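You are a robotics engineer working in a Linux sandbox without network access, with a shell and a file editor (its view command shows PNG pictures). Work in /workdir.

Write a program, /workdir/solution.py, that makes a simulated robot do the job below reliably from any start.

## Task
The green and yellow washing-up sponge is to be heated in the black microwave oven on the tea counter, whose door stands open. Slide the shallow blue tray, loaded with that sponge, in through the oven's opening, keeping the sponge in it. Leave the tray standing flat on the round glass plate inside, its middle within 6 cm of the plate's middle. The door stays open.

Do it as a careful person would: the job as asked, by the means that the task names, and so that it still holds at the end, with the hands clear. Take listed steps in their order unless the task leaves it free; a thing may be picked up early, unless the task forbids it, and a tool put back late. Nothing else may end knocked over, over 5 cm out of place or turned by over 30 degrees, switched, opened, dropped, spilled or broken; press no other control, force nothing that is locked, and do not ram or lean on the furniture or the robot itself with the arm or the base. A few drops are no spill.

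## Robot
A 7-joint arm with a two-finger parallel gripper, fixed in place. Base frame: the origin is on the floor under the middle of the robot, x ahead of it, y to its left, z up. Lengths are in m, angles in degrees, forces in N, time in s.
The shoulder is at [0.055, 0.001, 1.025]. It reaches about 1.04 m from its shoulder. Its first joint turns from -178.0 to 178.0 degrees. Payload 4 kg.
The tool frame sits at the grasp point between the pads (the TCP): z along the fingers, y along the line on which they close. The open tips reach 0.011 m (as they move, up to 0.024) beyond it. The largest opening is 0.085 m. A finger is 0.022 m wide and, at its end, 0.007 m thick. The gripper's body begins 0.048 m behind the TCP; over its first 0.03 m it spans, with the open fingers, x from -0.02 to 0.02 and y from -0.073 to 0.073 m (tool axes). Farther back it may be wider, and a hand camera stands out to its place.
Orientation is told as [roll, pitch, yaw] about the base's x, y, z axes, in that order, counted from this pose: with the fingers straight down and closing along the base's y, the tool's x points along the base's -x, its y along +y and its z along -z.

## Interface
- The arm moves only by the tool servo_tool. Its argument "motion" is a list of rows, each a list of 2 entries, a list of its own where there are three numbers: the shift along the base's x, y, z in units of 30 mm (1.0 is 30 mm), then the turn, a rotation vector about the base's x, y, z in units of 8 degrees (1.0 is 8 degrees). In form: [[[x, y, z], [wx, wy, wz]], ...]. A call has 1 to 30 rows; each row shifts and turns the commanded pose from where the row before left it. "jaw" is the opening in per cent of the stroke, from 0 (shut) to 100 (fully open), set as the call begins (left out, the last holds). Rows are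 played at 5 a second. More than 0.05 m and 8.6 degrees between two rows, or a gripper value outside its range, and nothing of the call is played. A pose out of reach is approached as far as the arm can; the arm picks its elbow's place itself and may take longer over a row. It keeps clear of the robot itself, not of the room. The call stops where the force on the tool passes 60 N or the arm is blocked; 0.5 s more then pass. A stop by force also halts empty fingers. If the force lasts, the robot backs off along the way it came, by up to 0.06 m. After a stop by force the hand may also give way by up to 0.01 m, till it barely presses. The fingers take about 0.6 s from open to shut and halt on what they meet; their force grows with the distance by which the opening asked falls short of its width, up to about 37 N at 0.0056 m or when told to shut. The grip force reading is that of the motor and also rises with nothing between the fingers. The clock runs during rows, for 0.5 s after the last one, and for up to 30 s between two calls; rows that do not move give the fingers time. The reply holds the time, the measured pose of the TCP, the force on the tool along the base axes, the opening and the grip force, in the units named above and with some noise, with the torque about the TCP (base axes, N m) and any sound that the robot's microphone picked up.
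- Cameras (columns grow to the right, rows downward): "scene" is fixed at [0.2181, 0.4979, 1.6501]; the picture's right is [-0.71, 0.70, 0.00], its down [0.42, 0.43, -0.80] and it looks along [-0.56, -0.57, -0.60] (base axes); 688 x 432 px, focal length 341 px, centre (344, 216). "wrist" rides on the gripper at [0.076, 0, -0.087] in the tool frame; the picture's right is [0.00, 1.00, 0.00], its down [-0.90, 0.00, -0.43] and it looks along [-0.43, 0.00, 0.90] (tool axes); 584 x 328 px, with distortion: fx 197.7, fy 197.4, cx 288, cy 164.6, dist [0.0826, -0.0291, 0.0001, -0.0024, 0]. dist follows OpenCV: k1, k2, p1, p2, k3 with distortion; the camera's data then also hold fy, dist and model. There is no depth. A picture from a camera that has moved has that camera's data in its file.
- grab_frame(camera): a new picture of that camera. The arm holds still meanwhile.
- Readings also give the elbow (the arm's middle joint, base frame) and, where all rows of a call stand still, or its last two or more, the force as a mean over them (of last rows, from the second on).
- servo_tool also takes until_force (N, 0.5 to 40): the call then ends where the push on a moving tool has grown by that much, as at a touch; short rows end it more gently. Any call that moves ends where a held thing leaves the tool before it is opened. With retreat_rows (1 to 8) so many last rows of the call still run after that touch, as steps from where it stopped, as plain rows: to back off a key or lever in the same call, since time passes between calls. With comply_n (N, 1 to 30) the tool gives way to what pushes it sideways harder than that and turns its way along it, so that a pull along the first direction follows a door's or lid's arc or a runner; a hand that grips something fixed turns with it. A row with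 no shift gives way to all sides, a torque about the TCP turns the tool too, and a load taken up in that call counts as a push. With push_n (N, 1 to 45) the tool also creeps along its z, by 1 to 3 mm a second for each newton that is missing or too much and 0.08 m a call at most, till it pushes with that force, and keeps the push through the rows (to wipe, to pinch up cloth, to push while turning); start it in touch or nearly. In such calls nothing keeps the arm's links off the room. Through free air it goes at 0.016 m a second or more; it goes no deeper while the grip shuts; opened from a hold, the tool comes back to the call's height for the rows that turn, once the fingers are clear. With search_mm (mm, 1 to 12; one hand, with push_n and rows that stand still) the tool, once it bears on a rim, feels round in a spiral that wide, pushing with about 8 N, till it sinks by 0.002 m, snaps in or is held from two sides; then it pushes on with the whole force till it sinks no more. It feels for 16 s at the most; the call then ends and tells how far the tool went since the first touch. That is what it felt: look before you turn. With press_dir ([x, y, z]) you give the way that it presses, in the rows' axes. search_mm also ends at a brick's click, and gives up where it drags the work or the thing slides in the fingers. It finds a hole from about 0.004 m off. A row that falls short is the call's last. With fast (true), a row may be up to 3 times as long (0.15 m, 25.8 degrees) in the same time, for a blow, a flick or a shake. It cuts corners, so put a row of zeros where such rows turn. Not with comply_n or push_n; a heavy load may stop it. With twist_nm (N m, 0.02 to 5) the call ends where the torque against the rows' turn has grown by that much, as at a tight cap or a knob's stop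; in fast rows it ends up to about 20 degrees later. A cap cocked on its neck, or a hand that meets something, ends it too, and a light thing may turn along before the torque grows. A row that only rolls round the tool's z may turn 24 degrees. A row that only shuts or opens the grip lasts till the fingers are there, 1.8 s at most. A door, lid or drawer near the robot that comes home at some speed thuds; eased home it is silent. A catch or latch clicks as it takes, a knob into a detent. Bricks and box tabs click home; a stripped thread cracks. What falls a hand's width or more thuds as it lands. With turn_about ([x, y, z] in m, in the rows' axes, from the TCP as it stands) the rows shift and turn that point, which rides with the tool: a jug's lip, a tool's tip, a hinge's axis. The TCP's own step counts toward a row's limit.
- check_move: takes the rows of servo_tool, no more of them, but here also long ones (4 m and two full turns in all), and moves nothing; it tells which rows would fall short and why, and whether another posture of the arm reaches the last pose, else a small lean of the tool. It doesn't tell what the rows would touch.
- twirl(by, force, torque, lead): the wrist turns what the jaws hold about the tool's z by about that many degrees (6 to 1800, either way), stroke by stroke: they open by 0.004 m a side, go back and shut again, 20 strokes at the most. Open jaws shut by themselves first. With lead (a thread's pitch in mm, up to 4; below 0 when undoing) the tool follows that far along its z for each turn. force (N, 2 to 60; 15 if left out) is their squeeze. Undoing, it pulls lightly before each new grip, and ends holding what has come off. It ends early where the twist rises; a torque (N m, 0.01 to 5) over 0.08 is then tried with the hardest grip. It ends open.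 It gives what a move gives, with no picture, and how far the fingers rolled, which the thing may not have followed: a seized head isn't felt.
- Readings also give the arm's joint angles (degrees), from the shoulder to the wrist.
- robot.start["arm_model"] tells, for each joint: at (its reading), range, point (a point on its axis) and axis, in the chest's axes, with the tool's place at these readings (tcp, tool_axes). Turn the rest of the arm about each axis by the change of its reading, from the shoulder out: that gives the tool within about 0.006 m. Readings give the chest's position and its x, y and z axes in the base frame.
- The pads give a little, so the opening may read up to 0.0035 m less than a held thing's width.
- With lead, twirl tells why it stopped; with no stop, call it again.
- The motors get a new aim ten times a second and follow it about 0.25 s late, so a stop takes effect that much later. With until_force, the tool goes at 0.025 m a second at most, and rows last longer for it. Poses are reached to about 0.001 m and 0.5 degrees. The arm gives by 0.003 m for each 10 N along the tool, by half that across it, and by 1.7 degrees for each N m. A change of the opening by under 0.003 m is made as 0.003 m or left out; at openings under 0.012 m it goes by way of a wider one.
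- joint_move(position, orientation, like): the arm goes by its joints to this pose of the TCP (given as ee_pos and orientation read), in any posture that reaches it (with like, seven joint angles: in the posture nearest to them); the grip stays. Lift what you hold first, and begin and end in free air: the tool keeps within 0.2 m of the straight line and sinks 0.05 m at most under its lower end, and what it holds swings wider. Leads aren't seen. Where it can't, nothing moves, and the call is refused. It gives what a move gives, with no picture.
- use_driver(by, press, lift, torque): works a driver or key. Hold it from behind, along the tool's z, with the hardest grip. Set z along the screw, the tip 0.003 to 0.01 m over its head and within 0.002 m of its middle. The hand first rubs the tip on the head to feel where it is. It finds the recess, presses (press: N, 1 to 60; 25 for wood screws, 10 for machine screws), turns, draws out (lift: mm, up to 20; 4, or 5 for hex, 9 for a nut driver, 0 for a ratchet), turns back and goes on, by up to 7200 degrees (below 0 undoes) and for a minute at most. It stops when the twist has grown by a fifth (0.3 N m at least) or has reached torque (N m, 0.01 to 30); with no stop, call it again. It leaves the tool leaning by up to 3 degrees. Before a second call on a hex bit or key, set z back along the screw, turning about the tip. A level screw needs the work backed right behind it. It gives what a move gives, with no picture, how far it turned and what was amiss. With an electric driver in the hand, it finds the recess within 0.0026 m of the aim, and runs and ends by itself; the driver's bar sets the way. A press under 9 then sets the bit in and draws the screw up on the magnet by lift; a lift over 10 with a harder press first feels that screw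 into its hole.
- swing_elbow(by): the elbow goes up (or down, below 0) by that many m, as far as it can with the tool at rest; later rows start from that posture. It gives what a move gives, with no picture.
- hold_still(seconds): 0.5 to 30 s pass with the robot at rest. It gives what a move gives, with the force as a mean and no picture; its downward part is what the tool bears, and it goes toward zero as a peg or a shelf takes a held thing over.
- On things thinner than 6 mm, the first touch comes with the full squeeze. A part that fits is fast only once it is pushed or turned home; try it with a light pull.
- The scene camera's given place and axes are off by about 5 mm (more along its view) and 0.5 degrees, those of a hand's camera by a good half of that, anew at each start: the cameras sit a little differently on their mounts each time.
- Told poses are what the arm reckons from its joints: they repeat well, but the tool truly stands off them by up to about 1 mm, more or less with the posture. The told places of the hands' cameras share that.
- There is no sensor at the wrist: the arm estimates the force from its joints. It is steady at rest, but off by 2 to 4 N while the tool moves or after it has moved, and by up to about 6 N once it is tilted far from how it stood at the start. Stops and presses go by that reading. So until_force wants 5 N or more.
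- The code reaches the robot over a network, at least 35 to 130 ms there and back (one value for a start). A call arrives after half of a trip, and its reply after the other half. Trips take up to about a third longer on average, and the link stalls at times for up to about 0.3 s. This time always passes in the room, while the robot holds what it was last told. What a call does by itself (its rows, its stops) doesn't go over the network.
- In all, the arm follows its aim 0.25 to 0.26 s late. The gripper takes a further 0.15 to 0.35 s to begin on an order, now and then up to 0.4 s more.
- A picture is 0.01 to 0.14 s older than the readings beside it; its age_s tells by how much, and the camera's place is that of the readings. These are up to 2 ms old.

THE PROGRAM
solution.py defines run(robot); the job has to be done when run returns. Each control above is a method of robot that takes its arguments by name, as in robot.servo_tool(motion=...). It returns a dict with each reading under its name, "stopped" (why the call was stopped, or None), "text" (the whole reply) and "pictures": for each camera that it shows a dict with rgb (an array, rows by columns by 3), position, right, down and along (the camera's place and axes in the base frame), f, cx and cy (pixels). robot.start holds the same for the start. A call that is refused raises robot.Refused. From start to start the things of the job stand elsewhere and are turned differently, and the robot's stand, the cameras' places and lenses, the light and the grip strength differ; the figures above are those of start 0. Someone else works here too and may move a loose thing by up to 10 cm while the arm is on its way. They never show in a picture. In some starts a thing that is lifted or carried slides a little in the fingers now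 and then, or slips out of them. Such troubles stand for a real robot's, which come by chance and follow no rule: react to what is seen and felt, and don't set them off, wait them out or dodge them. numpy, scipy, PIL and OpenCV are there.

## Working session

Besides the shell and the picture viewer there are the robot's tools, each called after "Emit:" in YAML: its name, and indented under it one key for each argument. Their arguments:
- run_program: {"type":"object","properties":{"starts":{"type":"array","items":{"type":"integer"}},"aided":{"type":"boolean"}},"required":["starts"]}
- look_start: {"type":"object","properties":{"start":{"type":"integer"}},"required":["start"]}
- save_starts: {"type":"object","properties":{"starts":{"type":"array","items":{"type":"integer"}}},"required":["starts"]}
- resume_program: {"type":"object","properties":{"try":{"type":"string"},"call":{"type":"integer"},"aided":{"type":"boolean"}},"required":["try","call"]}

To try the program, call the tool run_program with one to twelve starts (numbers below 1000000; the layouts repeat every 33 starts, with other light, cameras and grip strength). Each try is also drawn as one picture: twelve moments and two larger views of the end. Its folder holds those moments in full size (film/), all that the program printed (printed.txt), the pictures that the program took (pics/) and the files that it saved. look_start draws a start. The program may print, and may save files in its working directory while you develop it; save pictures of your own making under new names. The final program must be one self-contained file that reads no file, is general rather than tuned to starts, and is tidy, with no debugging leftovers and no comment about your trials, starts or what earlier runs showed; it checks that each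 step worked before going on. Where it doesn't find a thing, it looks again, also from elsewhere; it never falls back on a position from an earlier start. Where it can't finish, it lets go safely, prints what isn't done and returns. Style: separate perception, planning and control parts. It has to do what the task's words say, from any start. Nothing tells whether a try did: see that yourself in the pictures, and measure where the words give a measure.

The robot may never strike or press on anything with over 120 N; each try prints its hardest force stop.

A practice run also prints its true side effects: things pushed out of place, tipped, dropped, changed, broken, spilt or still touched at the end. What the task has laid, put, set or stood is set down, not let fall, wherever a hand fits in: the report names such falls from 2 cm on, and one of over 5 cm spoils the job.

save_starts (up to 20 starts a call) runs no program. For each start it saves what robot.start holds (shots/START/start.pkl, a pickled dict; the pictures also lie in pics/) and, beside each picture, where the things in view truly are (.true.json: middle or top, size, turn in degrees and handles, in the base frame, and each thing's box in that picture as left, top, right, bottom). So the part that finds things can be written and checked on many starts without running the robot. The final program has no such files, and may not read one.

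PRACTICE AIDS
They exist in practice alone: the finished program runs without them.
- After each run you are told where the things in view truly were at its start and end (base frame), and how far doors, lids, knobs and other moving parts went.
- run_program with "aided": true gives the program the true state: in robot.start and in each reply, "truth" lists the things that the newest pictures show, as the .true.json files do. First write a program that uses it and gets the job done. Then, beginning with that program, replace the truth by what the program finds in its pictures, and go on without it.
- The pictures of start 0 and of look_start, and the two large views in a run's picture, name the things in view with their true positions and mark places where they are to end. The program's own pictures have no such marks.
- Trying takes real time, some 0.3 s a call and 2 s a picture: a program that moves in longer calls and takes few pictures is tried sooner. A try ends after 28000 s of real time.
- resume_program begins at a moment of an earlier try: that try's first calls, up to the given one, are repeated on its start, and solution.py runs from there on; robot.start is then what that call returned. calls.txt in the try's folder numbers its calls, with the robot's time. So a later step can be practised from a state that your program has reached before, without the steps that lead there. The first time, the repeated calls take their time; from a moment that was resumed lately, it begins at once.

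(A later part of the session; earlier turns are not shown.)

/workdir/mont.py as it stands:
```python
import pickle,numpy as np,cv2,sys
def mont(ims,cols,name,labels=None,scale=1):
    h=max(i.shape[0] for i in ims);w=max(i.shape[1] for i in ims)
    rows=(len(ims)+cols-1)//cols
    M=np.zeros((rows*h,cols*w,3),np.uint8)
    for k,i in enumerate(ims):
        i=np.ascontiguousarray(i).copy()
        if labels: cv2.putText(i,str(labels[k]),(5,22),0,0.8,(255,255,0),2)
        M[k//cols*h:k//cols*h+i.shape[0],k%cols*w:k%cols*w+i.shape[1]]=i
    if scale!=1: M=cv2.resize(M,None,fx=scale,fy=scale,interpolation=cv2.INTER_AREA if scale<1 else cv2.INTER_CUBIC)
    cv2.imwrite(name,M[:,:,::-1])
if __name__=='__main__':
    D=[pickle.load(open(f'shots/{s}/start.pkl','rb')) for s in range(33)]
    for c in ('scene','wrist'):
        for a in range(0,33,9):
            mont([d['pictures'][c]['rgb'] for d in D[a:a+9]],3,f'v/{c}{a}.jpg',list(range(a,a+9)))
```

```bash
cd /workdir && cat src/c_plan.py src/d_arm.py
```

```text
# ======================================================================================
# Planning. A "pose" is (x, y, z, heading, dip, roll) of the tool in the oven frame.
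# ======================================================================================

LEVEL_TOOL = np.array([[0.0, 0, 1], [0, -1, 0], [1, 0, 0]])  # fingers along x, camera on top
POSE_SCALE = np.array([1, 1, 1, 0.003, 0.003, 0.003])  # metres that a degree is worth
LOW_DIP = 26.0  # lets the fingers clear the tray's near wall and the camera the oven's roof
HOVER = 0.035  # from a grip up to where the fingers are clear of the tray
GLIDE = 0.011  # of the tray over the plate, on its way in
OVERHEAD = OVEN_TOP + 0.096  # from this height on the hand is in free air


def mirrored(balls):
    return np.array(sorted({(x, s * y, z, r) for x, y, z, r in balls for s in (1, -1)}))


# Balls (x, y, z, radius) that cover the nearly shut hand (tool frame) and the tray (its frame).
HAND_BALLS = mirrored([
    (0, 0.007, 0.013, 0.013), (0, 0.008, -0.005, 0.014), (0, 0.020, -0.028, 0.021),
    (0, 0.035, -0.050, 0.021), (0, 0.048, -0.068, 0.020), (0, 0, -0.075, 0.030),
    (0, 0.010, -0.100, 0.038), (0, 0, -0.130, 0.040), (0, 0, -0.160, 0.041),
    (0, 0, -0.190, 0.041), (0, 0, -0.220, 0.041), (0, 0, -0.250, 0.045), (0, 0, -0.280, 0.052),
    (-0.043, 0, -0.090, 0.016), (-0.043, 0, -0.106, 0.016),
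    (0.079, 0, -0.099, 0.021), (0.060, 0, -0.150, 0.020), (0.060, 0.030, -0.150, 0.020)])
TRAY_BALLS = np.array(
    [(x, y, 0.015, 0.015) for x in np.linspace(-0.066, 0.066, 5)
     for y in np.linspace(-0.046, 0.046, 4)] + [(*point, 0.0) for point in corners(TRAY)])
# The camera mast of the robot's stand, in the base frame.
MAST_AXIS, MAST_RADIUS = np.array([-0.06, 0.18]), 0.028
MAST_HEAD = ((-0.08, 0.05), (0.10, 0.26), (1.48, 1.59))


def pose_axes(poses):
    poses = np.asarray(poses, float)
    return turn(2, poses[..., 3]) @ turn(0, poses[..., 5]) @ turn(1, poses[..., 4]) @ LEVEL_TOOL


def pose_frame(pose):
    return frame(pose[:3], pose_axes(pose))


def frame_pose(tool):
    heading, roll, dip = Rotation.from_matrix(tool[:3, :3] @ LEVEL_TOOL.T).as_euler("ZXY", True)
    return np.array([*tool[:3, 3], heading, dip, roll])


def shifted(pose, ahead=0.0, up=0.0):
    return pose + np.r_[turn(2, pose[3]) @ [ahead, 0, up], 0, 0, 0]


def holding(tray, held):
    """The pose that brings a tray to the given frame; "held" is its frame in the tool's."""
    return frame_pose(tray @ inverse(held))


def is_inside(tray):
    x, y, z = tray[:3, 3]
    return x > OVEN_FRONT and OPENING_Y[0] < y < OPENING_Y[1] and z < OPENING_Z[1]


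def densify(path, step=0.007):
    """Poses along a path, no farther apart than the step."""
    result = [np.asarray(path[0], float)]
    for pose in path[1:]:
        change = pose - result[-1]
        change[3] = wrap(change[3])
        count = int(np.linalg.norm(change * POSE_SCALE) / step) + 1
        result.extend(result[-1] + np.outer(np.arange(1, count + 1) / count, change))
    return np.array(result)


def box_distance(x, y, z, box):
    gaps = [np.maximum(low - value, value - high) for value, (low, high) in zip((x, y, z), box)]
    outside = np.sqrt(sum(np.maximum(gap, 0) ** 2 for gap in gaps))
    return outside + np.minimum(np.maximum(np.maximum(gaps[0], gaps[1]), gaps[2]), 0)


class Kinematics:
    """The arm as a ball shoulder, an elbow and a ball wrist, in the base frame."""

    AXES = ((2, 1), (1, 1), (2, -1), (1, 1), (2, -1), (1, 1), (2, -1))

    def __init__(self, start):
        model = start["arm_model"]
        points = np.array([*model["point"], model["tcp"]]) + start["chest position"]
        self.shoulder = np.array([*points[0, :2], points[1, 2]])
        self.upper, self.fore, self.hand = np.linalg.norm(np.diff(points[1::2], axis=0), axis=1)
        self.limits = np.array(model["range"])

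    def chain(self, joints):
        """A point on each joint's axis followed by the TCP, the joints' axes, the tool's axes."""
        lengths = (0, 0, self.upper, 0, self.fore, 0, self.hand)
        points, axes, link = [self.shoulder + 0 * joints[..., :3]], [], np.eye(3)
        for index, ((axis, sign), length) in enumerate(zip(self.AXES, lengths)):
            link = link @ turn(axis, sign * joints[..., index])
            axes.append(sign * link[..., axis])
            points.append(points[-1] + length * link[..., 2])
        return np.stack(points, -2), np.stack(axes, -2), link * [-1, -1, 1]

    def tool(self, joints):
        points, _, axes = self.chain(joints)
        return frame(points[-1], axes)

    def solve(self, position, axes, bend, swivel):
        """Joint angles for a sign of the wrist's bend and a swivel of the elbow from the top."""
        def ball_joint(matrix, sign):
            return [np.arctan2(sign * matrix[..., 1, 2], sign * matrix[..., 0, 2]),
                    sign * np.arccos(np.clip(matrix[..., 2, 2], -1, 1)),
                    np.arctan2(sign * matrix[..., 2, 1], -sign * matrix[..., 2, 0])]

        x, y, z = np.moveaxis(position - self.hand * axes[..., 2] - self.shoulder, -1, 0)
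        excess = x * x + y * y + z * z - self.upper ** 2 - self.fore ** 2
        fold = np.arccos(np.clip(excess / (2 * self.upper * self.fore), -1, 1))
        bearing, slope, lift = np.degrees([
            np.arctan2(y, x), np.arctan2(np.hypot(x, y), z),
            np.arctan2(self.fore * np.sin(fold), self.upper + self.fore * np.cos(fold))])
        upper = turn(2, bearing) @ turn(1, slope) @ turn(2, swivel) @ turn(1, -lift)
        wrist = np.swapaxes(upper @ turn(1, np.degrees(fold)), -1, -2) @ axes * [-1, -1, 1]
        angles = ball_joint(upper, np.where(slope < lift, -1, 1)) + [fold] + ball_joint(wrist, bend)
        return np.degrees(np.stack(angles, -1)) * [sign for _, sign in self.AXES]

    def track(self, joints, positions, axes):
        """The joint angles along a run of tool poses, moved least, as the robot moves them."""
        joints = joints + np.zeros(positions.shape[:-2] + (7,))
        result = []
        for step in range(positions.shape[-2]):
            points, pivots, tool = self.chain(joints)
            levers = points[..., -1:, :] - points[..., :-1, :]
            rates = np.concatenate([np.cross(pivots, levers), pivots], -1)
            twist = axes[..., step, :, :] @ np.swapaxes(tool, -1, -2)
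            twist = (twist - np.swapaxes(twist, -1, -2))[..., (2, 0, 1), (1, 2, 0)] / 2
            error = np.concatenate([positions[..., step, :] - points[..., -1, :], twist], -1)
            gram = np.swapaxes(rates, -1, -2) @ rates + 1e-4 * np.eye(6)
            joints = joints + np.degrees(rates @ np.linalg.solve(gram, error[..., None]))[..., 0]
            result.append(joints)
        return np.stack(result, -2)

    def link_balls(self, joints):
        """Centres and radii of balls that cover the upper arm, elbow, forearm and wrist."""
        points, pivots, _ = self.chain(joints)
        elbow, wrist = points[..., 3, :], points[..., 5, :]
        balls = [(elbow + share * (self.shoulder - elbow), 0.055) for share in (0.2, 0.35, 0.5)]
        balls += [(elbow + side * pivots[..., 3, :], 0.058) for side in (-0.03, 0.03)]
        balls += [(elbow + share * (wrist - elbow), radius) for share, radius in (
            (0.2, 0.062), (0.37, 0.053), (0.53, 0.047), (0.68, 0.047), (0.83, 0.054))]
        balls += [(wrist + side * pivots[..., 5, :], 0.045) for side in (-0.025, 0.025)]
        centres, radii = zip(*balls)
        return np.stack(centres, -2), np.array(radii)

    def joint_room(self, joints):
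        """How far the joints are from their ends, as a length."""
        spare = np.minimum(joints - self.limits[:, 0], self.limits[:, 1] - joints)
        return np.minimum((spare * [2, 2, 2, 4, 1.5, 3, 1.5]).min(-1), joints[..., 3] - 6) / 1000


@dataclass(frozen=True)
class Grip:
    """A pinch of the left (side 1) or right (-1) wall, seen so many quarter turns from x."""
    quarter: int
    side: int
    dip: float
    along: float

    @property
    def held(self):
        """The tray's frame in the tool frame."""
        heading, dip = 90.0 * self.quarter, np.radians(self.dip)
        across = self.side * (TRAY_HALF[1 - self.quarter % 2] - TRAY_WALL / 2)
        height = 0.011 + 0.024 * np.sin(dip) + 0.011 * abs(np.cos(dip))
        position = turn(2, heading) @ [self.along, across, height]
        return inverse(pose_frame([*position, heading, self.dip, 0.0]))

    def pose(self, tray):
        return holding(tray, self.held)

    def spares(self, sponge):
        """Whether the inner finger passes by these points of the sponge (tray frame)."""
        points = apply(self.held, sponge)
        return np.sum((np.abs(points[:, 1]) < 0.014) & (np.linalg.norm(points, axis=1) < 0.03)) < 3

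    def way_out(self, tray):
        """Poses from the grip to where the hand is clear of the tray, and out of the oven."""
        pose = self.pose(tray)
        if not is_inside(tray):
            return [pose, shifted(pose, up=HOVER)]
        steps = ((0, 0, 0), (0, 0.010, 2), (0.015, 0.022, 9), (0.08, 0.026, 9), (0.11, 0.034, 4),
                 (max(pose[0] + 0.03, 0.12), 0.07, -4))
        return [shifted(pose, -back, up) - [0, 0, 0, 0, flatter, 0] for back, up, flatter in steps]


LOW_GRIPS = [Grip(quarter, side, LOW_DIP, 0.054 - TRAY_HALF[quarter % 2])
             for quarter in range(4) for side in (1, -1)]
STEEP_GRIPS = [Grip(quarter, side, dip, along) for quarter in range(4) for side in (1, -1)
               for dip in (38, 50, 62, 75, 88, 100, 115) for along in (-0.02, 0.0, 0.025)]


@dataclass
class Transfer:
    """One lift of the tray: into the oven, or to a place on the counter for a new grip."""
    grip: Grip
    posture: np.ndarray  # joint angles at the top of the descent
    descent: list
    carry: list
    yaw: float  # of the tray, where it is set down
    place: np.ndarray = None


def entry_places(yaw, tray):
    """The frames that the tray has yet to pass: down before the opening, in and over the plate."""
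    nose = apply(level_frame([0, 0, 0], yaw), corners(TRAY))[:, 0].max()
    x, y, z = PLATE_MIDDLE
    lag = max(TRAY_HALF[0] - nose, 0)
    places = [level_frame([depth - lag, y, z + height], yaw) for depth, height in (
        (-0.065, 0.10), (0.02, 0.04), (0.07, GLIDE + 0.002), (x - 0.02, GLIDE))]
    return places[-1:] if is_inside(tray) else places


class Planner:
    """Finds grips and paths that keep the arm, the hand and its load clear of the room."""

    LOW, HIGH, CELL = np.array([-0.65, -0.65, 0.0]), np.array([0.40, 0.70, 0.50]), 0.005
    WANTED, AMPLE, LEAST = 0.045, 0.017, 0.007  # room to the nearest obstacle

    def __init__(self, kinematics, oven, door_angle):
        self.kinematics, self.oven = kinematics, oven
        self.shoulder = apply(inverse(oven), kinematics.shoulder)
        self.random = np.random.default_rng(0)
        x, y, z = np.ix_(*(np.arange(low, high, self.CELL).astype(np.float32)
                           for low, high in zip(self.LOW, self.HIGH)))
        cos, sin, _ = turn(2, door_angle)[:, 0].astype(np.float32)
        swung = (cos * x - sin * y, sin * x + cos * y, z)
        self.fixed = np.minimum(box_distance(*swung, DOOR), box_distance(*swung, DOOR_HANDLE))
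        for box in OVEN_PARTS:
            self.fixed = np.minimum(self.fixed, box_distance(x, y, z, np.float32(box)))
        self.field = self.fixed

    # ---- room

    def set_clutter(self, points):
        """Take these points of loose things, and all that is below them, as obstacles."""
        cells = np.round((points - self.LOW) / self.CELL).astype(int)
        cells = cells[((cells >= 0) & (cells < self.fixed.shape)).all(1)]
        self.field = self.fixed.copy()
        if len(cells):
            low = np.maximum(cells.min(0) - 22, 0) * [1, 1, 0]
            part = self.field[tuple(map(slice, low, cells.max(0) + 23))]
            free = np.ones(part.shape, bool)
            for x, y, z in cells - low:
                free[x, y, :z + 1] = False
            np.minimum(part, ndimage.distance_transform_edt(free) * self.CELL, out=part)

    def distance(self, points):
        cells = np.moveaxis((points - self.LOW) / self.CELL, -1, 0)
        return ndimage.map_coordinates(self.field, cells, order=1, mode="nearest")

    def in_base(self, poses):
        return apply(self.oven, poses[..., :3]), self.oven[:3, :3] @ pose_axes(poses)

    def rooms(self, poses, joints, held=None):
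        """The room of the hand, the arm, the joints and a held tray, along the last axis."""
        axes = np.swapaxes(pose_axes(poses), -1, -2)
        hand, radii = poses[..., None, :3] + HAND_BALLS[:, :3] @ axes, HAND_BALLS[:, 3]
        parts = [self.distance(hand) - radii, 3 * (hand[..., 2] - radii)]
        links, radii = self.kinematics.link_balls(joints)
        mast = np.minimum(np.linalg.norm(links[..., :2] - MAST_AXIS, axis=-1) - MAST_RADIUS,
                          box_distance(*np.moveaxis(links, -1, 0), MAST_HEAD))
        links = apply(inverse(self.oven), links)
        parts += [np.minimum(self.distance(links), links[..., 2]) - radii, mast - radii]
        if held is not None:
            load = poses[..., None, :3] + apply(held, TRAY_BALLS[:, :3]) @ axes
            radii = TRAY_BALLS[:, 3]
            parts.append(np.minimum(self.distance(load), load[..., 2] + 0.02) - radii)
        wrist = poses[..., :3] - self.kinematics.hand * axes[..., 2, :] - self.shoulder
        reach = self.kinematics.upper + self.kinematics.fore - np.linalg.norm(wrist, axis=-1)
        joint_room = np.minimum(self.kinematics.joint_room(joints), 2 * reach)
        return np.stack([part.min(-1) for part in parts] + [joint_room], -1)

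    def rehearse(self, path, joints, held=None):
        """The least room along a path that begins at these joint angles, and the last angles."""
        poses = densify(path)
        joints = self.kinematics.track(joints, *self.in_base(poses))
        return self.rooms(poses, joints, held).min(), joints[-1]

    def postures(self, poses, bend, swivels=(0, -15, 15, -30, 30, -50, 50)):
        """For each pose the roomiest joint angles with this bend of the wrist, and their room."""
        joints = np.array([self.kinematics.solve(*self.in_base(poses), bend, swivel)
                           for swivel in swivels])
        rooms = np.array([self.rooms(poses, angles) for angles in joints])
        strain = self.strain(rooms) + 0.01 * np.abs(swivels)[:, None]
        choice = strain.argmin(0), np.arange(len(poses))
        return joints[choice], rooms[choice].min(-1)

    def strain(self, rooms):
        """A cost that grows steeply as the rooms along the last axis shrink."""
        lack = np.maximum(1 - rooms / self.WANTED, 0)
        return 30 * (lack * np.minimum(lack, 1.5) ** 3).sum(-1)

    def swing_room(self, joints, goal):
        """The least room while all joints turn evenly to the goal."""
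        steps = np.linspace(joints, goal, 25)
        to_oven = inverse(self.oven)
        poses = np.array([frame_pose(to_oven @ self.kinematics.tool(step)) for step in steps])
        return self.rooms(poses, steps)[:, :3].min()

    # ---- paths

    def route(self, start, joints, goal=None, held=None, like=None):
        """A short, roomy path and its least room. With no goal it leads up into free air."""
        end = np.r_[start[:2], max(OVERHEAD, start[2]), start[3:]] if goal is None else goal.copy()
        end[3] = start[3] + wrap(end[3] - start[3])
        best = [start, end]
        best_room = self.rehearse(best, joints, held)[0]
        enough = min(0.022, self.rooms(start, joints, held).min() - 0.002)
        if best_room >= enough:
            return best, best_room
        seeds = [] if like is None else [np.array([*like[1:-1], end])]
        across = goal is not None and start[1] * end[1] < 0
        for radial in (0.0, 0.5, 1.0):
            seed = start + np.outer([0, 0.1, 0.5, 0.9, 1, 1] if across else np.arange(1, 7) / 6,
                                    end - start)
            if across:
                seed[1:4, 2] = OVEN_TOP + 0.085
                seed[[0, 4], 2] = (seed[[0, 4], 2] + seed[2, 2]) / 2
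            ease = radial * np.array([0, 0.7, 1, 0.7, 0.3, 0] if goal is not None
                                     else [0, 0.1, 0.3, 0.6, 0.9, 1])
            outward = seed[:, :2] - self.shoulder[:2]
            bearing = np.degrees(np.arctan2(outward[:, 1], outward[:, 0]))
            seed[:, 3] += ease * np.clip(wrap(bearing - seed[:, 3]), -35, 35)
            seed[:, 4] -= ease * np.clip(seed[:, 4] - 45, 0, 40 if held is None else 20)
            seed[:, 0] -= ease * np.clip(seed[:, 0] + 0.12, 0, 0.1)
            seeds.append(seed)
        for seed in seeds:
            path = self.improve(start, joints, seed, goal is None, held)
            room = self.rehearse(path, joints, held)[0]
            if room > best_room:
                best, best_room = path, room
            if best_room >= min(enough, self.AMPLE):
                break
        return best, best_room

    def improve(self, start, joints, vias, free_end, held, count=60):
        """Cross-entropy search over the poses of a path."""
        spread = np.tile([0.025, 0.025, 0.025, 10, 6, 4], (len(vias), 1))
        spread[-1] *= np.array([1, 1, 0, 1, 1, 1]) * free_end
        shares = np.arange(1, 8)[:, None] / 7
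        best = vias
        for _ in range(40):
            tries = vias + spread * self.random.standard_normal((count,) + vias.shape)
            tries[0], tries[1] = best, vias
            paths = np.concatenate([np.tile(start, (count, 1, 1)), tries], 1)
            legs = np.diff(paths, axis=1)
            lengths = np.linalg.norm(legs * POSE_SCALE, axis=-1)
            poses = (paths[:, :-1, None] + shares * legs[:, :, None]).reshape(count, -1, 6)
            angles = self.kinematics.track(joints, *self.in_base(poses))
            strain = 1 + self.strain(self.rooms(poses, angles, held))
            if held is not None:
                axes = pose_axes(poses)
                tilt = np.degrees(np.arccos(np.clip(axes[..., 2, :] @ held[:3, 2], -1, 1)))
                overhang = COUNTER_EDGE + 0.09 - poses[..., 0] - axes[..., 0, :] @ held[:3, 3]
                strain += tilt / 5 + (tilt / 16) ** 4 + 40 * np.maximum(overhang, 0)
            weights = np.repeat(lengths + 0.03, len(shares), axis=1) / len(shares)
            travel = np.abs(np.diff(angles, axis=1)).max(-1)
            cost = ((weights * strain).sum(1) + 0.1 * strain[:, -1] + 2 * (lengths ** 2).sum(1)
                    + 1e-4 * (travel * np.minimum(travel, 30)).sum(1))
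            elite = tries[np.argsort(cost)[:count // 6]]
            spread = 0.7 * spread + 0.3 * np.sqrt(((elite - vias) ** 2).mean(0))
            best, vias = elite[0], elite.mean(0)
        return [start, *best]

    def viewpoints(self, eye, target, joints, count=1500):
        """Postures, best first, from which the hand camera sees the target from near the eye."""
        poses = self.random.uniform([-0.1, -0.1, -0.05, -30, 15, 0], [0.1, 0.1, 0.05, 100, 85, 0],
                                    (count, 6))
        poses[:, :3] *= self.random.uniform(0, 1.5, (count, 1))
        off = np.linalg.norm(poses[:, :3], axis=1)
        poses[:, :3] += eye
        poses[:, 2] = np.maximum(poses[:, 2], OVERHEAD)
        sight = np.einsum("ni,nij->nj", target - poses[:, :3], pose_axes(poses)) - HAND_CAMERA
        sight /= np.linalg.norm(sight, axis=1, keepdims=True)
        cost = (off / 0.04) ** 2 + (((sight - [-0.12, 0, 1]) / [0.1, 0.25, 0.1]) ** 2).sum(1)
        angles, costs = [], []
        for bend in (1, -1):
            postures, rooms = self.postures(poses, bend, (0, -25, 25))
            angles.extend(postures)
            costs.extend(cost + 3 * self.strain(rooms[:, None])
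                         + np.abs(postures - joints).max(1) / 40)
        return [angles[index] for index in np.argsort(costs)[:6]]

    def sidesteps(self, pose, joints):
        """Two roomy poses close by, at right angles, for pictures that give depth."""
        steps = [pose + np.r_[turn(2, angle) @ [0.06, 0, 0], 0, 0, 0] for angle in range(0, 360, 45)]
        rooms = np.array([self.rehearse([pose, step], joints)[0] for step in steps])
        best = np.minimum(rooms, np.roll(rooms, 2)).argmax()
        return steps[best], steps[best - 2]

    # ---- transfers

    def holds(self, grips, tray):
        """(room, grip, joint angles over the grip) of the grips that the arm can take."""
        poses = np.array([grip.pose(tray) for grip in grips])
        result = []
        for bend in (-1, 1):
            for grip, joints, room in zip(grips, *self.postures(poses, bend)):
                if room >= self.LEAST:
                    room, joints = self.rehearse(grip.way_out(tray), joints)
                    result.append((room, grip, joints))
        return result

    def regrip_places(self):
        """Frames on the counter before the oven, and the room for a low grip at each."""
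        places = [level_frame([x, y, 0], yaw) for x in (-0.11, -0.09, -0.075)
                  for y in np.arange(-0.29, -0.10, 0.03) for yaw in (-20, -10, 0, 10, 20, 30, 40)]
        own = [(self.distance(apply(place, TRAY_BALLS[:, :3])) - TRAY_BALLS[:, 3]).min()
               for place in places]
        rooms = [self.postures(np.array([grip.pose(place) for place in places]), -1, (0,))[1]
                 for grip in LOW_GRIPS[:2]]
        return places, np.minimum(own, np.max(rooms, 0))

    def regrip_place(self, grip, heading, bend):
        """The place that suits both this grip and the low one that is to follow."""
        places, rooms = self.regrip_places()
        places += [place @ level_frame([0, 0, 0], 180) for place in places]
        poses = np.array([grip.pose(place) for place in places])
        rooms = np.minimum(np.tile(rooms, 2), self.postures(poses, bend, (0,))[1])
        awkward = (wrap(poses[:, 3] - heading) / 30) ** 2 + np.abs(poses[:, 1] + 0.18) / 0.1
        return places[np.argmax(np.minimum(rooms, 0.03) - 0.001 * awkward)]

    def lift_off(self, pose, joints, held):
        """A pose over the grip that also takes the tray away from what it stands close to."""
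        shifts = np.array([(x, y, HOVER, 0, 0, 0) for x in (0, -0.01, 0.01)
                           for y in (0, -0.008, 0.008, -0.016, 0.016)])
        strain = self.strain(self.rooms(pose + shifts, np.tile(joints, (len(shifts), 1)), held))
        return pose + shifts[np.argmin(strain + 100 * np.linalg.norm(shifts[:, :2], axis=1))]

    def complete(self, tray, grip, joints):
        """The whole transfer with this grip, and its least room."""
        held, way_out = grip.held, grip.way_out(tray)
        pose, hover = way_out[0], way_out[-1]
        if grip.dip == LOW_DIP:
            place, yaw = None, -90.0 * grip.quarter
            ending = [grip.pose(spot) for spot in entry_places(yaw, tray)]
        else:
            place = self.regrip_place(grip, hover[3], np.sign(joints[5]))
            yaw, ending = yaw_of(place), grip.way_out(place)[::-1]
        lifted = shifted(pose, up=GLIDE) if is_inside(tray) else self.lift_off(pose, joints, held)
        lifted_joints = self.rehearse([*way_out[::-1], lifted], joints)[1]
        carry, carry_room = self.route(lifted, lifted_joints, ending[0], held)
        end_room = self.rehearse(ending, self.rehearse(carry, lifted_joints)[1], held)[0]
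        if min(carry_room, end_room + 0.003) < self.LEAST:
            return None, 0.0
        ascent, ascent_room = self.route(hover, joints)
        posture = self.rehearse(ascent, joints)[1]
        transfer = Transfer(grip, posture, ascent[::-1], carry, yaw, place)
        return transfer, min(carry_room, ascent_room)

    def transfers(self, tray, sponge):
        """Yield ways to move the tray: roomy ones first, and of those the direct ones first."""
        def merit(hold):
            room, grip, joints = hold
            wrist = np.abs(joints[[4, 6]]).max() / 90
            return min(room, 0.028) - 0.002 * (grip.quarter % 2 + grip.dip / 40 + wrist)

        tight = []
        for grips, tries in ((LOW_GRIPS, 3), (STEEP_GRIPS, 6)):
            holds = [hold for hold in self.holds(grips, tray) if hold[1].spares(sponge)]
            for room, grip, joints in sorted(holds, key=merit, reverse=True)[:tries]:
                transfer, path_room = self.complete(tray, grip, joints)
                room = min(room, path_room + 0.002)
                if room >= self.AMPLE:
                    yield transfer
                elif room >= self.LEAST:
                    tight.append((room, transfer))
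        for _, transfer in sorted(tight, key=lambda entry: -entry[0]):
            yield transfer


# ======================================================================================
# Control
# ======================================================================================


class Arm:
    """Moves the tool through frames given in the base frame and keeps the last readings."""

    ROW_TIME, SHIFT_UNIT, TURN_UNIT, STROKE = 0.2, 0.03, 8.0, 0.085
    REST = [[0, 0, 0], [0, 0, 0]]

    def __init__(self, robot):
        self.robot, self.reading = robot, robot.start

    @property
    def tool(self):
        axes = Rotation.from_euler("xyz", self.reading["orientation"], True).as_matrix()
        return frame(self.reading["ee_pos"], axes @ np.diag([-1.0, 1, -1]))

    @property
    def joints(self):
        return np.array(self.reading["joint angles"])

    @property
    def pinches_wall(self):
        return 0.3 * TRAY_WALL < self.reading["gripper_width"] < 2 * TRAY_WALL

    @staticmethod
    def change(first, second):
        twist = Rotation.from_matrix(second[:3, :3] @ first[:3, :3].T).as_rotvec(degrees=True)
        return second[:3, 3] - first[:3, 3], twist

    def rows(self, frames):
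        steps = [self.change(*pair) for pair in zip([self.tool, *frames], frames)]
        return [[(shift / self.SHIFT_UNIT).tolist(), (twist / self.TURN_UNIT).tolist()]
                for shift, twist in steps]

    def is_at(self, goal, slack=1.0):
        shift, twist = self.change(self.tool, goal)
        return np.linalg.norm(shift) < 0.005 * slack and np.linalg.norm(twist) < 2 * slack

    def timed(self, frames, speed):
        """One frame for each row, with a soft start and a soft end."""
        frames = [self.tool, *frames]
        steps = [self.change(*pair) for pair in zip(frames, frames[1:])]
        marks = np.cumsum([0] + [max(np.linalg.norm(shift), 0.005 * np.linalg.norm(twist), 1e-6)
                                 for shift, twist in steps])
        count = int(marks[-1] / (speed * self.ROW_TIME)) + 3
        pace = np.minimum(np.minimum(np.arange(count), np.arange(count)[::-1]) + 1, 3)
        result = []
        for place in np.interp(np.cumsum(pace) / pace.sum() * marks[-1], marks, range(len(marks))):
            leg = min(int(place), len(steps) - 1)
            shift, twist = (part * (place - leg) for part in steps[leg])
            axes = Rotation.from_rotvec(twist, degrees=True).as_matrix() @ frames[leg][:3, :3]
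            result.append(frame(frames[leg][:3, 3] + shift, axes))
        return result

    def follow(self, frames, speed, **options):
        """Go through the frames; tell whether the last one was reached without a stop."""
        frames = self.timed(frames, speed)
        for first in range(0, len(frames), 30):
            part = frames[first:first + 30]
            self.reading = self.robot.servo_tool(motion=self.rows(part), **options)
            if self.reading["stopped"] or not self.is_at(part[-1]):
                return False
        return True

    def take_posture(self, goal, joints):
        """Go by the joints; tell whether the goal was reached."""
        angles = Rotation.from_matrix(goal[:3, :3] @ np.diag([-1.0, 1, -1])).as_euler("xyz", True)
        try:
            self.reading = self.robot.joint_move(
                position=goal[:3, 3].tolist(), orientation=angles.tolist(), like=joints.tolist())
        except self.robot.Refused:
            return False
        return self.is_at(goal, 2)

    def open_to(self, opening):
        self.reading = self.robot.servo_tool(motion=[self.REST] * 4,
                                             jaw=100 * opening / self.STROKE)

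    def picture(self, camera="wrist"):
        reply = self.robot.grab_frame(camera=camera)
        if "ee_pos" in reply:
            self.reading = reply
        return reply["pictures"][camera]
```

```bash
cd /workdir && cat src/e_job.py src/z_dev.py; cat dev.py lg.sh sp.py showsn.py
```

```text
class Setback(Exception):
    """A step did not work; the job goes on with a new look from above."""


class Unfinished(Exception):
    """The job cannot be carried on; the message says why."""


def displacement(first, second):
    """How far any corner of the tray lies apart between two of its frames."""
    return np.linalg.norm(apply(first, corners(TRAY)) - apply(second, corners(TRAY)), axis=1).max()


def off_plate(tray):
    return np.linalg.norm(tray[:2, 3] - PLATE_MIDDLE[:2])


class Job:
    """The steps of the job, each checked before the next."""

    BRISK, CAREFUL, CREEP = 0.12, 0.05, 0.025  # speeds in m/s
    OVERVIEW = np.array([0.0, -5, 0, 75, 0, 56, 0])  # a posture high over everything
    BEARINGS = (-170, 45)  # of that posture; farther left it comes near the mast
    # (eye, target) in the oven frame: before the oven, beside its door, and farther off.
    LOOKOUTS = np.array([[(-0.17, -0.18, 0.37), (0.04, -0.20, 0.15)],
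                         [(-0.17, 0.07, 0.40), (-0.06, 0.17, 0.0)],
                         [(-0.05, 0.15, 0.40), (0.10, 0.22, 0.0)],
                         [(-0.20, 0.25, 0.40), (-0.06, 0.42, 0.0)]])

    def __init__(self, robot):
        self.arm, self.kinematics = Arm(robot), Kinematics(robot.start)
        self.mount = np.eye(4)
        self.oven = self.sight = self.planner = None
        self.tray = None  # its frame, where it last stood
        self.sponge = None  # points of it, in the tray's frame
        self.grip = None
        self.held = None  # the tray's frame in the tool's, while it is held

    def do(self):
        self.find_oven()
        trouble, lost = "", True
        for _ in range(8):
            try:
                if lost:
                    self.find_tray()
                if not self.is_done():
                    self.transfer()
                if self.is_done():
                    return self.rise()
                lost = False
            except Setback as setback:
                trouble, lost = setback, True
                self.let_go()
        raise Unfinished(f"the tray could not be brought there ({trouble})")

    def is_done(self):
        if len(self.sponge) < 40:
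            raise Setback("the sponge is not seen in the tray")
        return off_plate(self.tray) < 0.05 and tilt_of(self.tray) < 3

    # ---- moving

    @property
    def tool(self):
        return inverse(self.oven) @ self.arm.tool

    @property
    def pose(self):
        return frame_pose(self.tool)

    def move(self, path, speed, **options):
        poses = densify([self.pose, *path], 0.03)[1:]
        return self.arm.follow([self.oven @ pose_frame(pose) for pose in poses], speed, **options)

    def room(self, path):
        return self.planner.rehearse([self.pose, *path], self.arm.joints, self.held)[0]

    def rise(self):
        if self.pose[2] < OVERHEAD - 0.01:
            self.move(self.planner.route(self.pose, self.arm.joints)[0], self.BRISK)

    def bearing(self, point):
        x, y, _ = point - self.kinematics.shoulder
        return np.degrees(np.arctan2(y, x))

    def swing(self, joints):
        clear = self.planner is None or self.planner.swing_room(self.arm.joints, joints) > 0.015
        return clear and self.arm.take_posture(self.kinematics.tool(joints), joints)

    def take_overview(self, bearing):
        return self.swing(np.r_[np.clip(wrap(bearing), *self.BEARINGS), self.OVERVIEW[1:]])

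    def take_posture(self, joints):
        """Swing to these joint angles, if need be by way of the high posture."""
        return self.swing(joints) or (self.take_overview(self.bearing(self.oven[:3, 3]))
                                      and self.swing(joints))

    def take_lookout(self, eye, target):
        return any(map(self.take_posture, self.planner.viewpoints(eye, target, self.arm.joints)))

    # ---- looking

    def look(self):
        picture = self.arm.picture("wrist")
        return View(picture, self.arm.tool, self.mount)

    def adopt_oven(self, views, guess):
        """Fit the oven to the views, and take it as known if it fits."""
        oven, door_angle, mount, share = fit_oven(views, guess)
        if share > 0.55:
            self.oven, self.mount, self.sight = oven, mount, Sight(oven, door_angle)
            self.planner = Planner(self.kinematics, oven, door_angle)
        return share > 0.55

    def find_oven(self):
        above = self.arm.tool
        above[2, 3] = max(above[2, 3], COUNTER_HEIGHT + OVEN_TOP + 0.072)
        self.arm.follow([above], self.BRISK)
        if not self.arm.is_at(above, 4):
            raise Unfinished("the hand could not be raised for a look round")
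        self.arm.open_to(AJAR)
        shoulder, views = self.kinematics.shoulder, []
        for sweep in (0, -45, 45, -90, 90, -135, 135):
            bearing = self.bearing(above[:3, 3]) + sweep
            if not self.take_overview(bearing):
                continue
            views.append(self.look())
            guess, _ = search_oven([View(self.arm.picture("scene")), *views], shoulder)
            if self.take_overview(self.bearing(apply(guess, PLATE_MIDDLE))):
                views.append(self.look())
            guess, score = search_oven(views[-2:], shoulder)
            if score > 0.2 and self.adopt_oven(views, guess):
                close = [self.look() for spot in self.LOOKOUTS[:2] if self.take_lookout(*spot)]
                if close and self.adopt_oven(views + close, self.oven):
                    return
        raise Unfinished("the open oven was not found")

    def find_tray(self):
        """Look for the tray from here and then from elsewhere, and map the things around it."""
        for spot in (None, *self.LOOKOUTS):
            if spot is not None and not self.take_lookout(*spot):
                continue
            view = self.look()
            tray = self.sight.find_tray(view)
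            if tray is not None and not is_inside(tray) and not self.sight.is_central(view, tray):
                offset = [-0.11, -0.08 * (tray[1, 3] > 0), 0.40]
                if self.take_lookout(tray[:3, 3] + offset, tray[:3, 3]):
                    view = self.look()
                    tray = self.sight.find_tray(view)
            if tray is not None:
                break
        else:
            raise Unfinished("the tray was not found")
        self.tray, self.sponge = tray, self.sight.sponge(view, tray)
        views = [view]
        for step in self.planner.sidesteps(self.pose, self.arm.joints):
            self.move([step], self.BRISK)
            views.append(self.look())
        self.planner.set_clutter(self.sight.clutter(views, tray))

    def confirm_tray(self, expected, leeway):
        """Measure the standing tray anew; it has to be within the leeway of its expected frame."""
        view = self.look()
        tray = self.sight.fit_tray(view, expected, Sight.STANDING, 16)
        if tray is None or displacement(tray, expected) > leeway:
            raise Setback("the tray is not where it was expected")
        self.tray = tray
        return view

    def measure_hold(self):
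        """Measure how the tray sits in the fingers; return how far it has slid there."""
        if not self.arm.pinches_wall:
            raise Setback("the tray slipped out of the fingers")
        view = self.look()
        tray = self.sight.fit_tray(view, self.tool @ self.held, Sight.HELD, 28)
        if tray is None:
            raise Setback("the tray is not seen in the hand as it should be")
        self.held = inverse(self.tool) @ tray
        return np.linalg.norm((inverse(self.held) - inverse(self.grip.held))[:3, 3])

    # ---- handling the tray

    def transfer(self):
        """Lift the tray once: into the oven, or to where it can be gripped for that."""
        transfer = self.reach_for_tray()
        self.pick_up(transfer.carry[0])
        self.carry(transfer.carry[1:])
        if transfer.place is None:
            place = self.slide_in(transfer.yaw)
        else:
            place = transfer.place
        self.measure_hold()
        self.set_down(place)
        view = self.confirm_tray(place, 0.03)
        if is_inside(place):
            self.sponge = self.sight.sponge(view, self.tray)

    def reach_for_tray(self):
        """Plan a transfer and bring the hand to its first pose, just clear of the tray."""
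        self.rise()
        for transfer in self.planner.transfers(self.tray, self.sponge):
            if self.take_posture(transfer.posture) and self.room(transfer.descent) > 0.004:
                self.grip = transfer.grip
                if not self.move(transfer.descent, self.BRISK):
                    raise Setback("the hand was stopped on its way to the tray")
                return transfer
        raise Setback("no grip on the tray has room")

    def pick_up(self, lifted):
        """Pinch the tray and lift it to this pose; take it anew if it slides or slips."""
        planned = self.tray
        for tries_left in reversed(range(4)):
            self.confirm_tray(planned, 0.012)
            way_in = self.grip.way_out(self.tray)[::-1]
            if self.move(way_in, self.CREEP, until_force=10):
                self.arm.open_to(0)
                if self.arm.pinches_wall:
                    self.held = self.grip.held
                    if (self.move([lifted], self.CAREFUL) and self.arm.pinches_wall
                            and self.measure_hold() < (0.004 if tries_left > 1 else 0.008)):
                        return
            self.set_down(self.tray)
        raise Setback("the tray does not stay in the fingers")

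    def carry(self, path):
        if self.room(path) < 0.004:
            path, room = self.planner.route(self.pose, self.arm.joints, path[-1], self.held)
            if room < 0:
                raise Setback("there is no room to carry the tray")
        if not self.move(path, self.BRISK):
            raise Setback("the tray was stopped or lost on its way")

    def slide_in(self, yaw):
        """Pass the tray level through the opening; return its place on the plate below it."""
        places = entry_places(yaw, self.tool @ self.held)
        for part, speed, options in ((places[1:2], self.CAREFUL, {}),
                                     (places[-2:], self.CREEP, {"until_force": 10})):
            slide = self.measure_hold()
            path = [holding(place, self.held) for place in part]
            if slide > 0.014 or self.room(path) < 0.002:
                raise Setback("the tray has slid too far in the fingers to pass the opening")
            if path and not self.move(path, speed, **options):
                break
        tray = self.tool @ self.held
        if off_plate(tray) > 0.045:
            raise Setback("the tray was stopped or lost in the opening")
        return level_frame([*tray[:2, 3], PLATE_MIDDLE[2]], yaw_of(tray))

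    def set_down(self, place):
        """Lower the tray, if it is still held, till it stands; open the jaws and draw them away."""
        if self.arm.pinches_wall:
            goal = shifted(holding(place, self.held), up=-0.0015)
            for force in (6, 12):
                self.move([goal], 0.6 * self.CREEP, until_force=force)
                if self.pose[2] < goal[2] + 0.004:
                    break
        self.held = None
        self.arm.open_to(AJAR)
        way_out = self.grip.way_out(place)[1:]
        if not self.move(way_out, self.CREEP, until_force=12):
            self.move([shifted(self.pose, ahead=-0.01), way_out[-1]], self.CREEP)

    def let_go(self):
        """Put a held tray on the nearest safe place, and bring the hand up into free air."""
        if self.held is not None:
            tray = self.tool @ self.held
            if tray[0, 3] > OVEN_FRONT + 0.03 and is_inside(tray):
                self.set_down(level_frame([*tray[:2, 3], PLATE_MIDDLE[2]], yaw_of(tray)))
            elif self.arm.pinches_wall:
                place = self.tray if tray[1, 3] > 0 else self.planner.regrip_place(
                    self.grip, self.pose[3], np.sign(self.arm.joints[5]))
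                over = shifted(holding(place, self.held), up=HOVER)
                path, _ = self.planner.route(self.pose, self.arm.joints, over, self.held)
                self.move(path, self.CAREFUL)
                self.set_down(place)
            else:
                self.held = None
                self.arm.open_to(AJAR)
        if self.planner is not None:
            self.rise()


def run(robot):
    job = Job(robot)
    try:
        job.do()
    except (Unfinished, robot.Refused) as reason:
        print(f"Not done: the tray with the sponge does not stand on the oven's plate: {reason}.")
        job.let_go()
    else:
        print(f"Done: the tray stands {100 * off_plate(job.tray):.1f} cm from the plate's middle.")

import pickle
np.set_printoptions(precision=4,suppress=True,linewidth=200)
class Spy:
    def __init__(s,robot):
        s.r=robot;s.start=robot.start;s.Refused=robot.Refused;s.truth={};s.n=0;s.k=0;s.last=s.start;s.upd(s.start)
    def upd(s,r):
        for x in r.get('truth') or []: s.truth[x['name']]=x
        if 'ee_pos' in r: s.last=r
    def __getattr__(s,name):
        def call(**k):
            r=getattr(s.r,name)(**k);s.upd(r);s.k+=1
            known=('stopped','text','t','ee_pos','orientation','force','ft_torque','gripper_width','grasp_force','joint angles','elbow',"joints allow a turn about the tool's z of",'chest position','chest axes','truth','pictures','mean force')
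            tr=[(x['centre'],x['yaw'],x['tilt']) for x in r.get('truth') or [] if x['name']=='ticket tray']
            if name=='grab_frame':
                p=dict(r['pictures'][k['camera']]);p.update(cam=k['camera'],truth=dict(s.truth),reading={a:b for a,b in s.last.items() if a not in('pictures','truth')})
                pickle.dump(p,open('snap%02d.pkl'%s.n,'wb'));print('  #%d snap%02d'%(s.k,s.n),k['camera'],*tr);s.n+=1
            elif 'ee_pos' in r:
                print('  #%d'%s.k,name[:5],len(k.get('motion',[])),'t',r['t'],r['ee_pos'],'q',[round(x) for x in r['joint angles']],'F',r['force'],'w',r['gripper_width'],r['grasp_force'],*tr,r['stopped'] or '',{a:b for a,b in r.items() if a not in known} or '')
            else: print('  #%d'%s.k,name,r['text'][:200])
            return r
        return call
_run=run
def run(robot): _run(Spy(robot))
import builtins,io
_log=open('log.txt','w')
def print(*a,**k): builtins.print(*a,file=_log,flush=True)

import time as _t
def _wrap(cls,name,show=None):
    f=getattr(cls,name)
    def g(self,*a,**k):
        t=_t.time()
        try: r=f(self,*a,**k)
        except Exception as e: print('!!',name,type(e).__name__,e);raise
        print('>>',name,'%.1fs'%(_t.time()-t),show(self,r,a) if show else '');return r
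    setattr(cls,name,g)
def _err(job,f):
    t=job.arm.robot.truth.get('ticket tray');s='at %s yaw %.1f tilt %.1f'%(f[:3,3],yaw_of(f),tilt_of(f))
    if t: s+=' ERR %s %.1f true tilt %s'%(((apply(inverse(job.oven@f),t['centre'])-[0,0,.015])*1000).round(1),wrap(2*(yaw_of(job.oven@f)-t['yaw']))/2,t['tilt'])
    return s
_wrap(Job,'adopt_oven',lambda j,r,a:(r,r and (j.oven[:3,3],round(yaw_of(j.oven),2),j.mount[:3,3],'plate',apply(j.oven,PLATE_MIDDLE))))
_wrap(Job,'find_tray',lambda j,r,a:(_err(j,j.tray),len(j.sponge)))
_wrap(Job,'confirm_tray',lambda j,r,a:_err(j,j.tray))
_wrap(Job,'measure_hold',lambda j,r,a:'slide %.1f %s %s'%(r*1000,Rotation.from_matrix((inverse(j.grip.held)@j.held)[:3,:3]).as_rotvec(degrees=True).round(1),_err(j,j.tool@j.held)))
_wrap(Job,'reach_for_tray',lambda j,r,a:r.grip)
_wrap(Job,'room',lambda j,r,a:round(r,4))
_wrap(Job,'is_done',lambda j,r,a:(r,len(j.sponge)))
for _n in 'pick_up carry slide_in set_down let_go'.split(): _wrap(Job,_n)
_wrap(Sight,'clutter',lambda j,r,a:(np.save('clutter.npy',r),len(r)))
import pickle,glob,sys,os,time
exec(''.join(open('src/'+f).read() for f in sorted(os.listdir('src')) if f[0] in 'abcde' and f.endswith('.py')))
from mont import mont
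np.set_printoptions(precision=4,suppress=True,linewidth=200)
def snaps(d): return [pickle.load(open(f,'rb')) for f in sorted(glob.glob(d+'/snap*.pkl'))]
def tool_of(r): return frame(r['ee_pos'],Rotation.from_euler('xyz',r['orientation'],True).as_matrix()@np.diag([-1.,1,-1]))
def view_of(p):
    v=View(p,tool_of(p['reading']) if p['cam']=='wrist' else None);v.p=p;return v
def true_oven(T):
    do=T['microwave door'];pv=np.array(do['pivot']);h=np.array(do['handles'][0])-pv
    return level_frame([pv[0],pv[1],.9],np.degrees(np.arctan2(h[1],h[0]))-163.15)
def true_tray(T):
    t=T['ticket tray'];return level_frame(np.array(t['centre'])-[0,0,.015],t['yaw'])
def draw(v,outlines,values,s=2):
    im=cv2.resize(np.ascontiguousarray(v.p['rgb']),None,fx=s,fy=s,interpolation=cv2.INTER_CUBIC)
    for o in outlines:
        if o.view is not v: continue
        for p in v.project(apply(o.placed(values),o.marks[:,0])): cv2.circle(im,tuple(np.int32(np.clip(np.round((p+.5)*s-.5),-9999,9999)).tolist()),1,(255,255,0),-1)
        for p,m in zip(o.pixels,o.misses(values)): cv2.circle(im,tuple(np.int32(np.round((p+.5)*s-.5)).tolist()),1,(0,255,0) if abs(m)<1.5 else (255,0,0),-1)
    return im
#!/bin/sh
# compact log: lg.sh RUNDIR
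grep "^>>\|^!!\|stopped in\|out of reach\|one:\|snap" /workdir/runs/$1/log.txt | sed 's/np.float64//g;s/array//g;s/  */ /g;s/ q \[.*\] F / F /;s/; the commanded.*//;s/ #[0-9]* \(snap[0-9]*\).*/\1/' | awk '/^snap/{s=$1;next}{print s,$0;s=""}' | cut -c1-${2:-170}
from dev import *
for d in sys.argv[1:]:
    last=None;print(d,end=' ')
    for i,p in enumerate(snaps('runs/'+d)):
        T=p['truth']
        if 'counter sponge' in T and 'ticket tray' in T:
            e=apply(inverse(true_tray(T)),T['counter sponge']['centre'])*1000
            if np.abs(e).max()<70 and (last is None or np.abs(e-last).max()>3): print('%d:'%i,e.round().astype(int),end=' ');last=e
    print()
import pickle,sys,glob
from mont import mont
P=[]
for a in sys.argv[1:]:
    if '/' in a: d=a
    else: P.append((d.split('start')[1]+':'+a,pickle.load(open(f'{d}/snap{int(a):02d}.pkl','rb'))))
mont([p['rgb'] for n,p in P],3,'v/a.jpg',[n for n,p in P])
```

```bash
cd /workdir && ls runs | tail -30; ./lg.sh 008_start1 190; python sp.py 008_start1 008_start2 008_start8 008_start24
```

```text
003_start7
004_start10
005_start0
005_start15
005_start24
006_start0
007_start1
007_start10
007_start12
007_start23
007_start24
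007_start27
007_start29
007_start3
007_start32
007_start5
007_start7
007_start8
008_start1
008_start2
008_start24
008_start8
snap02 >> adopt_oven 0.5s (np.True_, (([ 0.5073, -0.3626, 0.9002]), (-49.74), ([0.0022, 0.0001, 0.0011]), 'plate', ([ 0.4848, -0.6162, 0.9522])))
snap04 >> adopt_oven 0.6s (np.True_, (([ 0.5071, -0.362 , 0.8999]), (-49.67), ([0.0022, 0. , 0.0011]), 'plate', ([ 0.485 , -0.6156, 0.9519])))
snap07 >> clutter 0.9s (None, 320)
 >> find_tray 8.0s ('at [-0.1357 0.1216 0.0002] yaw 0.1 tilt 0.0 ERR [ 0.1 -0.1 -0.1] 0.4 true tilt 0', 307)
 >> is_done 0.0s (np.False_, 307)
 >> room 0.0s 0.0289
 >> reach_for_tray 16.3s Grip(quarter=0, side=1, dip=26.0, along=(-0.026000000000000002))
snap08 >> confirm_tray 0.6s at [-0.1353 0.1217 -0. ] yaw 0.0 tilt 0.0 ERR [-0.3 -0.2 0.1] 0.3 true tilt 0
snap09 >> measure_hold 0.8s slide 0.4 [ 0.2 0.2 -0.2] at [-0.1354 0.1215 0.0354] yaw 0.0 tilt 0.6 ERR [-1.6 -0. -0.3] -0.6 true tilt 0
 >> pick_up 16.2s 
 >> room 0.0s 0.0197
 >> carry 28.7s 
snap10 >> measure_hold 0.8s slide 9.5 [ 3.6 6.4 -0.5] at [-0.0719 -0.1801 0.1364] yaw -0.0 tilt 7.3 ERR [ 2. 0. -0.9] 0.3 true tilt 6
 >> room 0.0s 0.023
snap11 >> measure_hold 0.9s slide 14.5 [ 6.1 9.4 -1. ] at [ 0.0234 -0.1814 0.0842] yaw -0.7 tilt 3.7 ERR [-3.2 1.3 0.7] -0.4 true tilt 3
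 !! slide_in Setback the tray has slid too far in the fingers to pass the opening
 >> set_down 27.6s 
 >> let_go 61.2s 
snap15 >> clutter 1.0s (None, 383)
 >> find_tray 16.2s ('at [-0.1136 -0.2598 0. ] yaw 30.4 tilt 0.0 ERR [-0.4 -0.6 0.1] -0.3 true tilt 0', 159)
 >> is_done 0.0s (np.False_, 159)
 >> room 0.0s 0.0315
 >> reach_for_tray 18.3s Grip(quarter=0, side=1, dip=26.0, along=(-0.026000000000000002))
snap16 >> confirm_tray 0.6s at [-0.1127 -0.2598 -0.0003] yaw 30.6 tilt 0.0 ERR [-1.2 -0.1 0.3] -0.1 true tilt 0
snap17 >> measure_hold 0.8s slide 3.8 [ 0.1 0.7 -0.1] at [-0.1107 -0.2588 0.0343] yaw 30.5 tilt 0.6 ERR [-4.4 -0.3 0.8] -0.2 true tilt 0
 >> pick_up 20.4s 
 >> room 0.0s 0.0181
  #48 servo 11 t 116.0 [0.2746, -0.392, 1.0212] F [-2.7, -0.3, -0.2] w 0.0 32.1 ([0.246, -0.451, 0.915], -19.0, 0) stopped in row 5: the held thing left the tool
 !! carry Setback the tray was stopped or lost on its way
 >> let_go 6.5s 
snap22 !! find_tray Unfinished the tray was not found
 Not done: the tray with the sponge does not stand on the oven's plate: the tray was not found.
 >> let_go 0.0s 
008_start1 4: [ 0  0 20] 10: [ 0  4 20] 12: [ 1  8 20] 17: [ 0 15 27] 18: [ 12 -16  20] 
008_start2 0: [ 0  0 20] 10: [-1  6 20] 11: [-1 13 28] 12: [-1 11 22] 13: [-2 11 19] 14: [ 0  6 20] 19: [ 6  4 20] 20: [ 5 11 28] 21: [ 5  8 24] 23: [ 6  6 20] 28: [ 6 14 30] 29: [ 7  5 20] 30: [ 6 14 30] 31: [ 8  4 20] 33: [ 9 14 20] 38: [ 9 21 27] 40: [ 8 21 24] 42: [-20  21  20] 
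008_start8 0: [ 0  0 20] 
008_start24 0: [ 0  0 20] 14: [-1 22 19] 
```

```bash
cd /workdir && python showsn.py runs/008_start1 8 9 10 11 12 13 14 15 16 17 18 19
```

```text
(no output)
```

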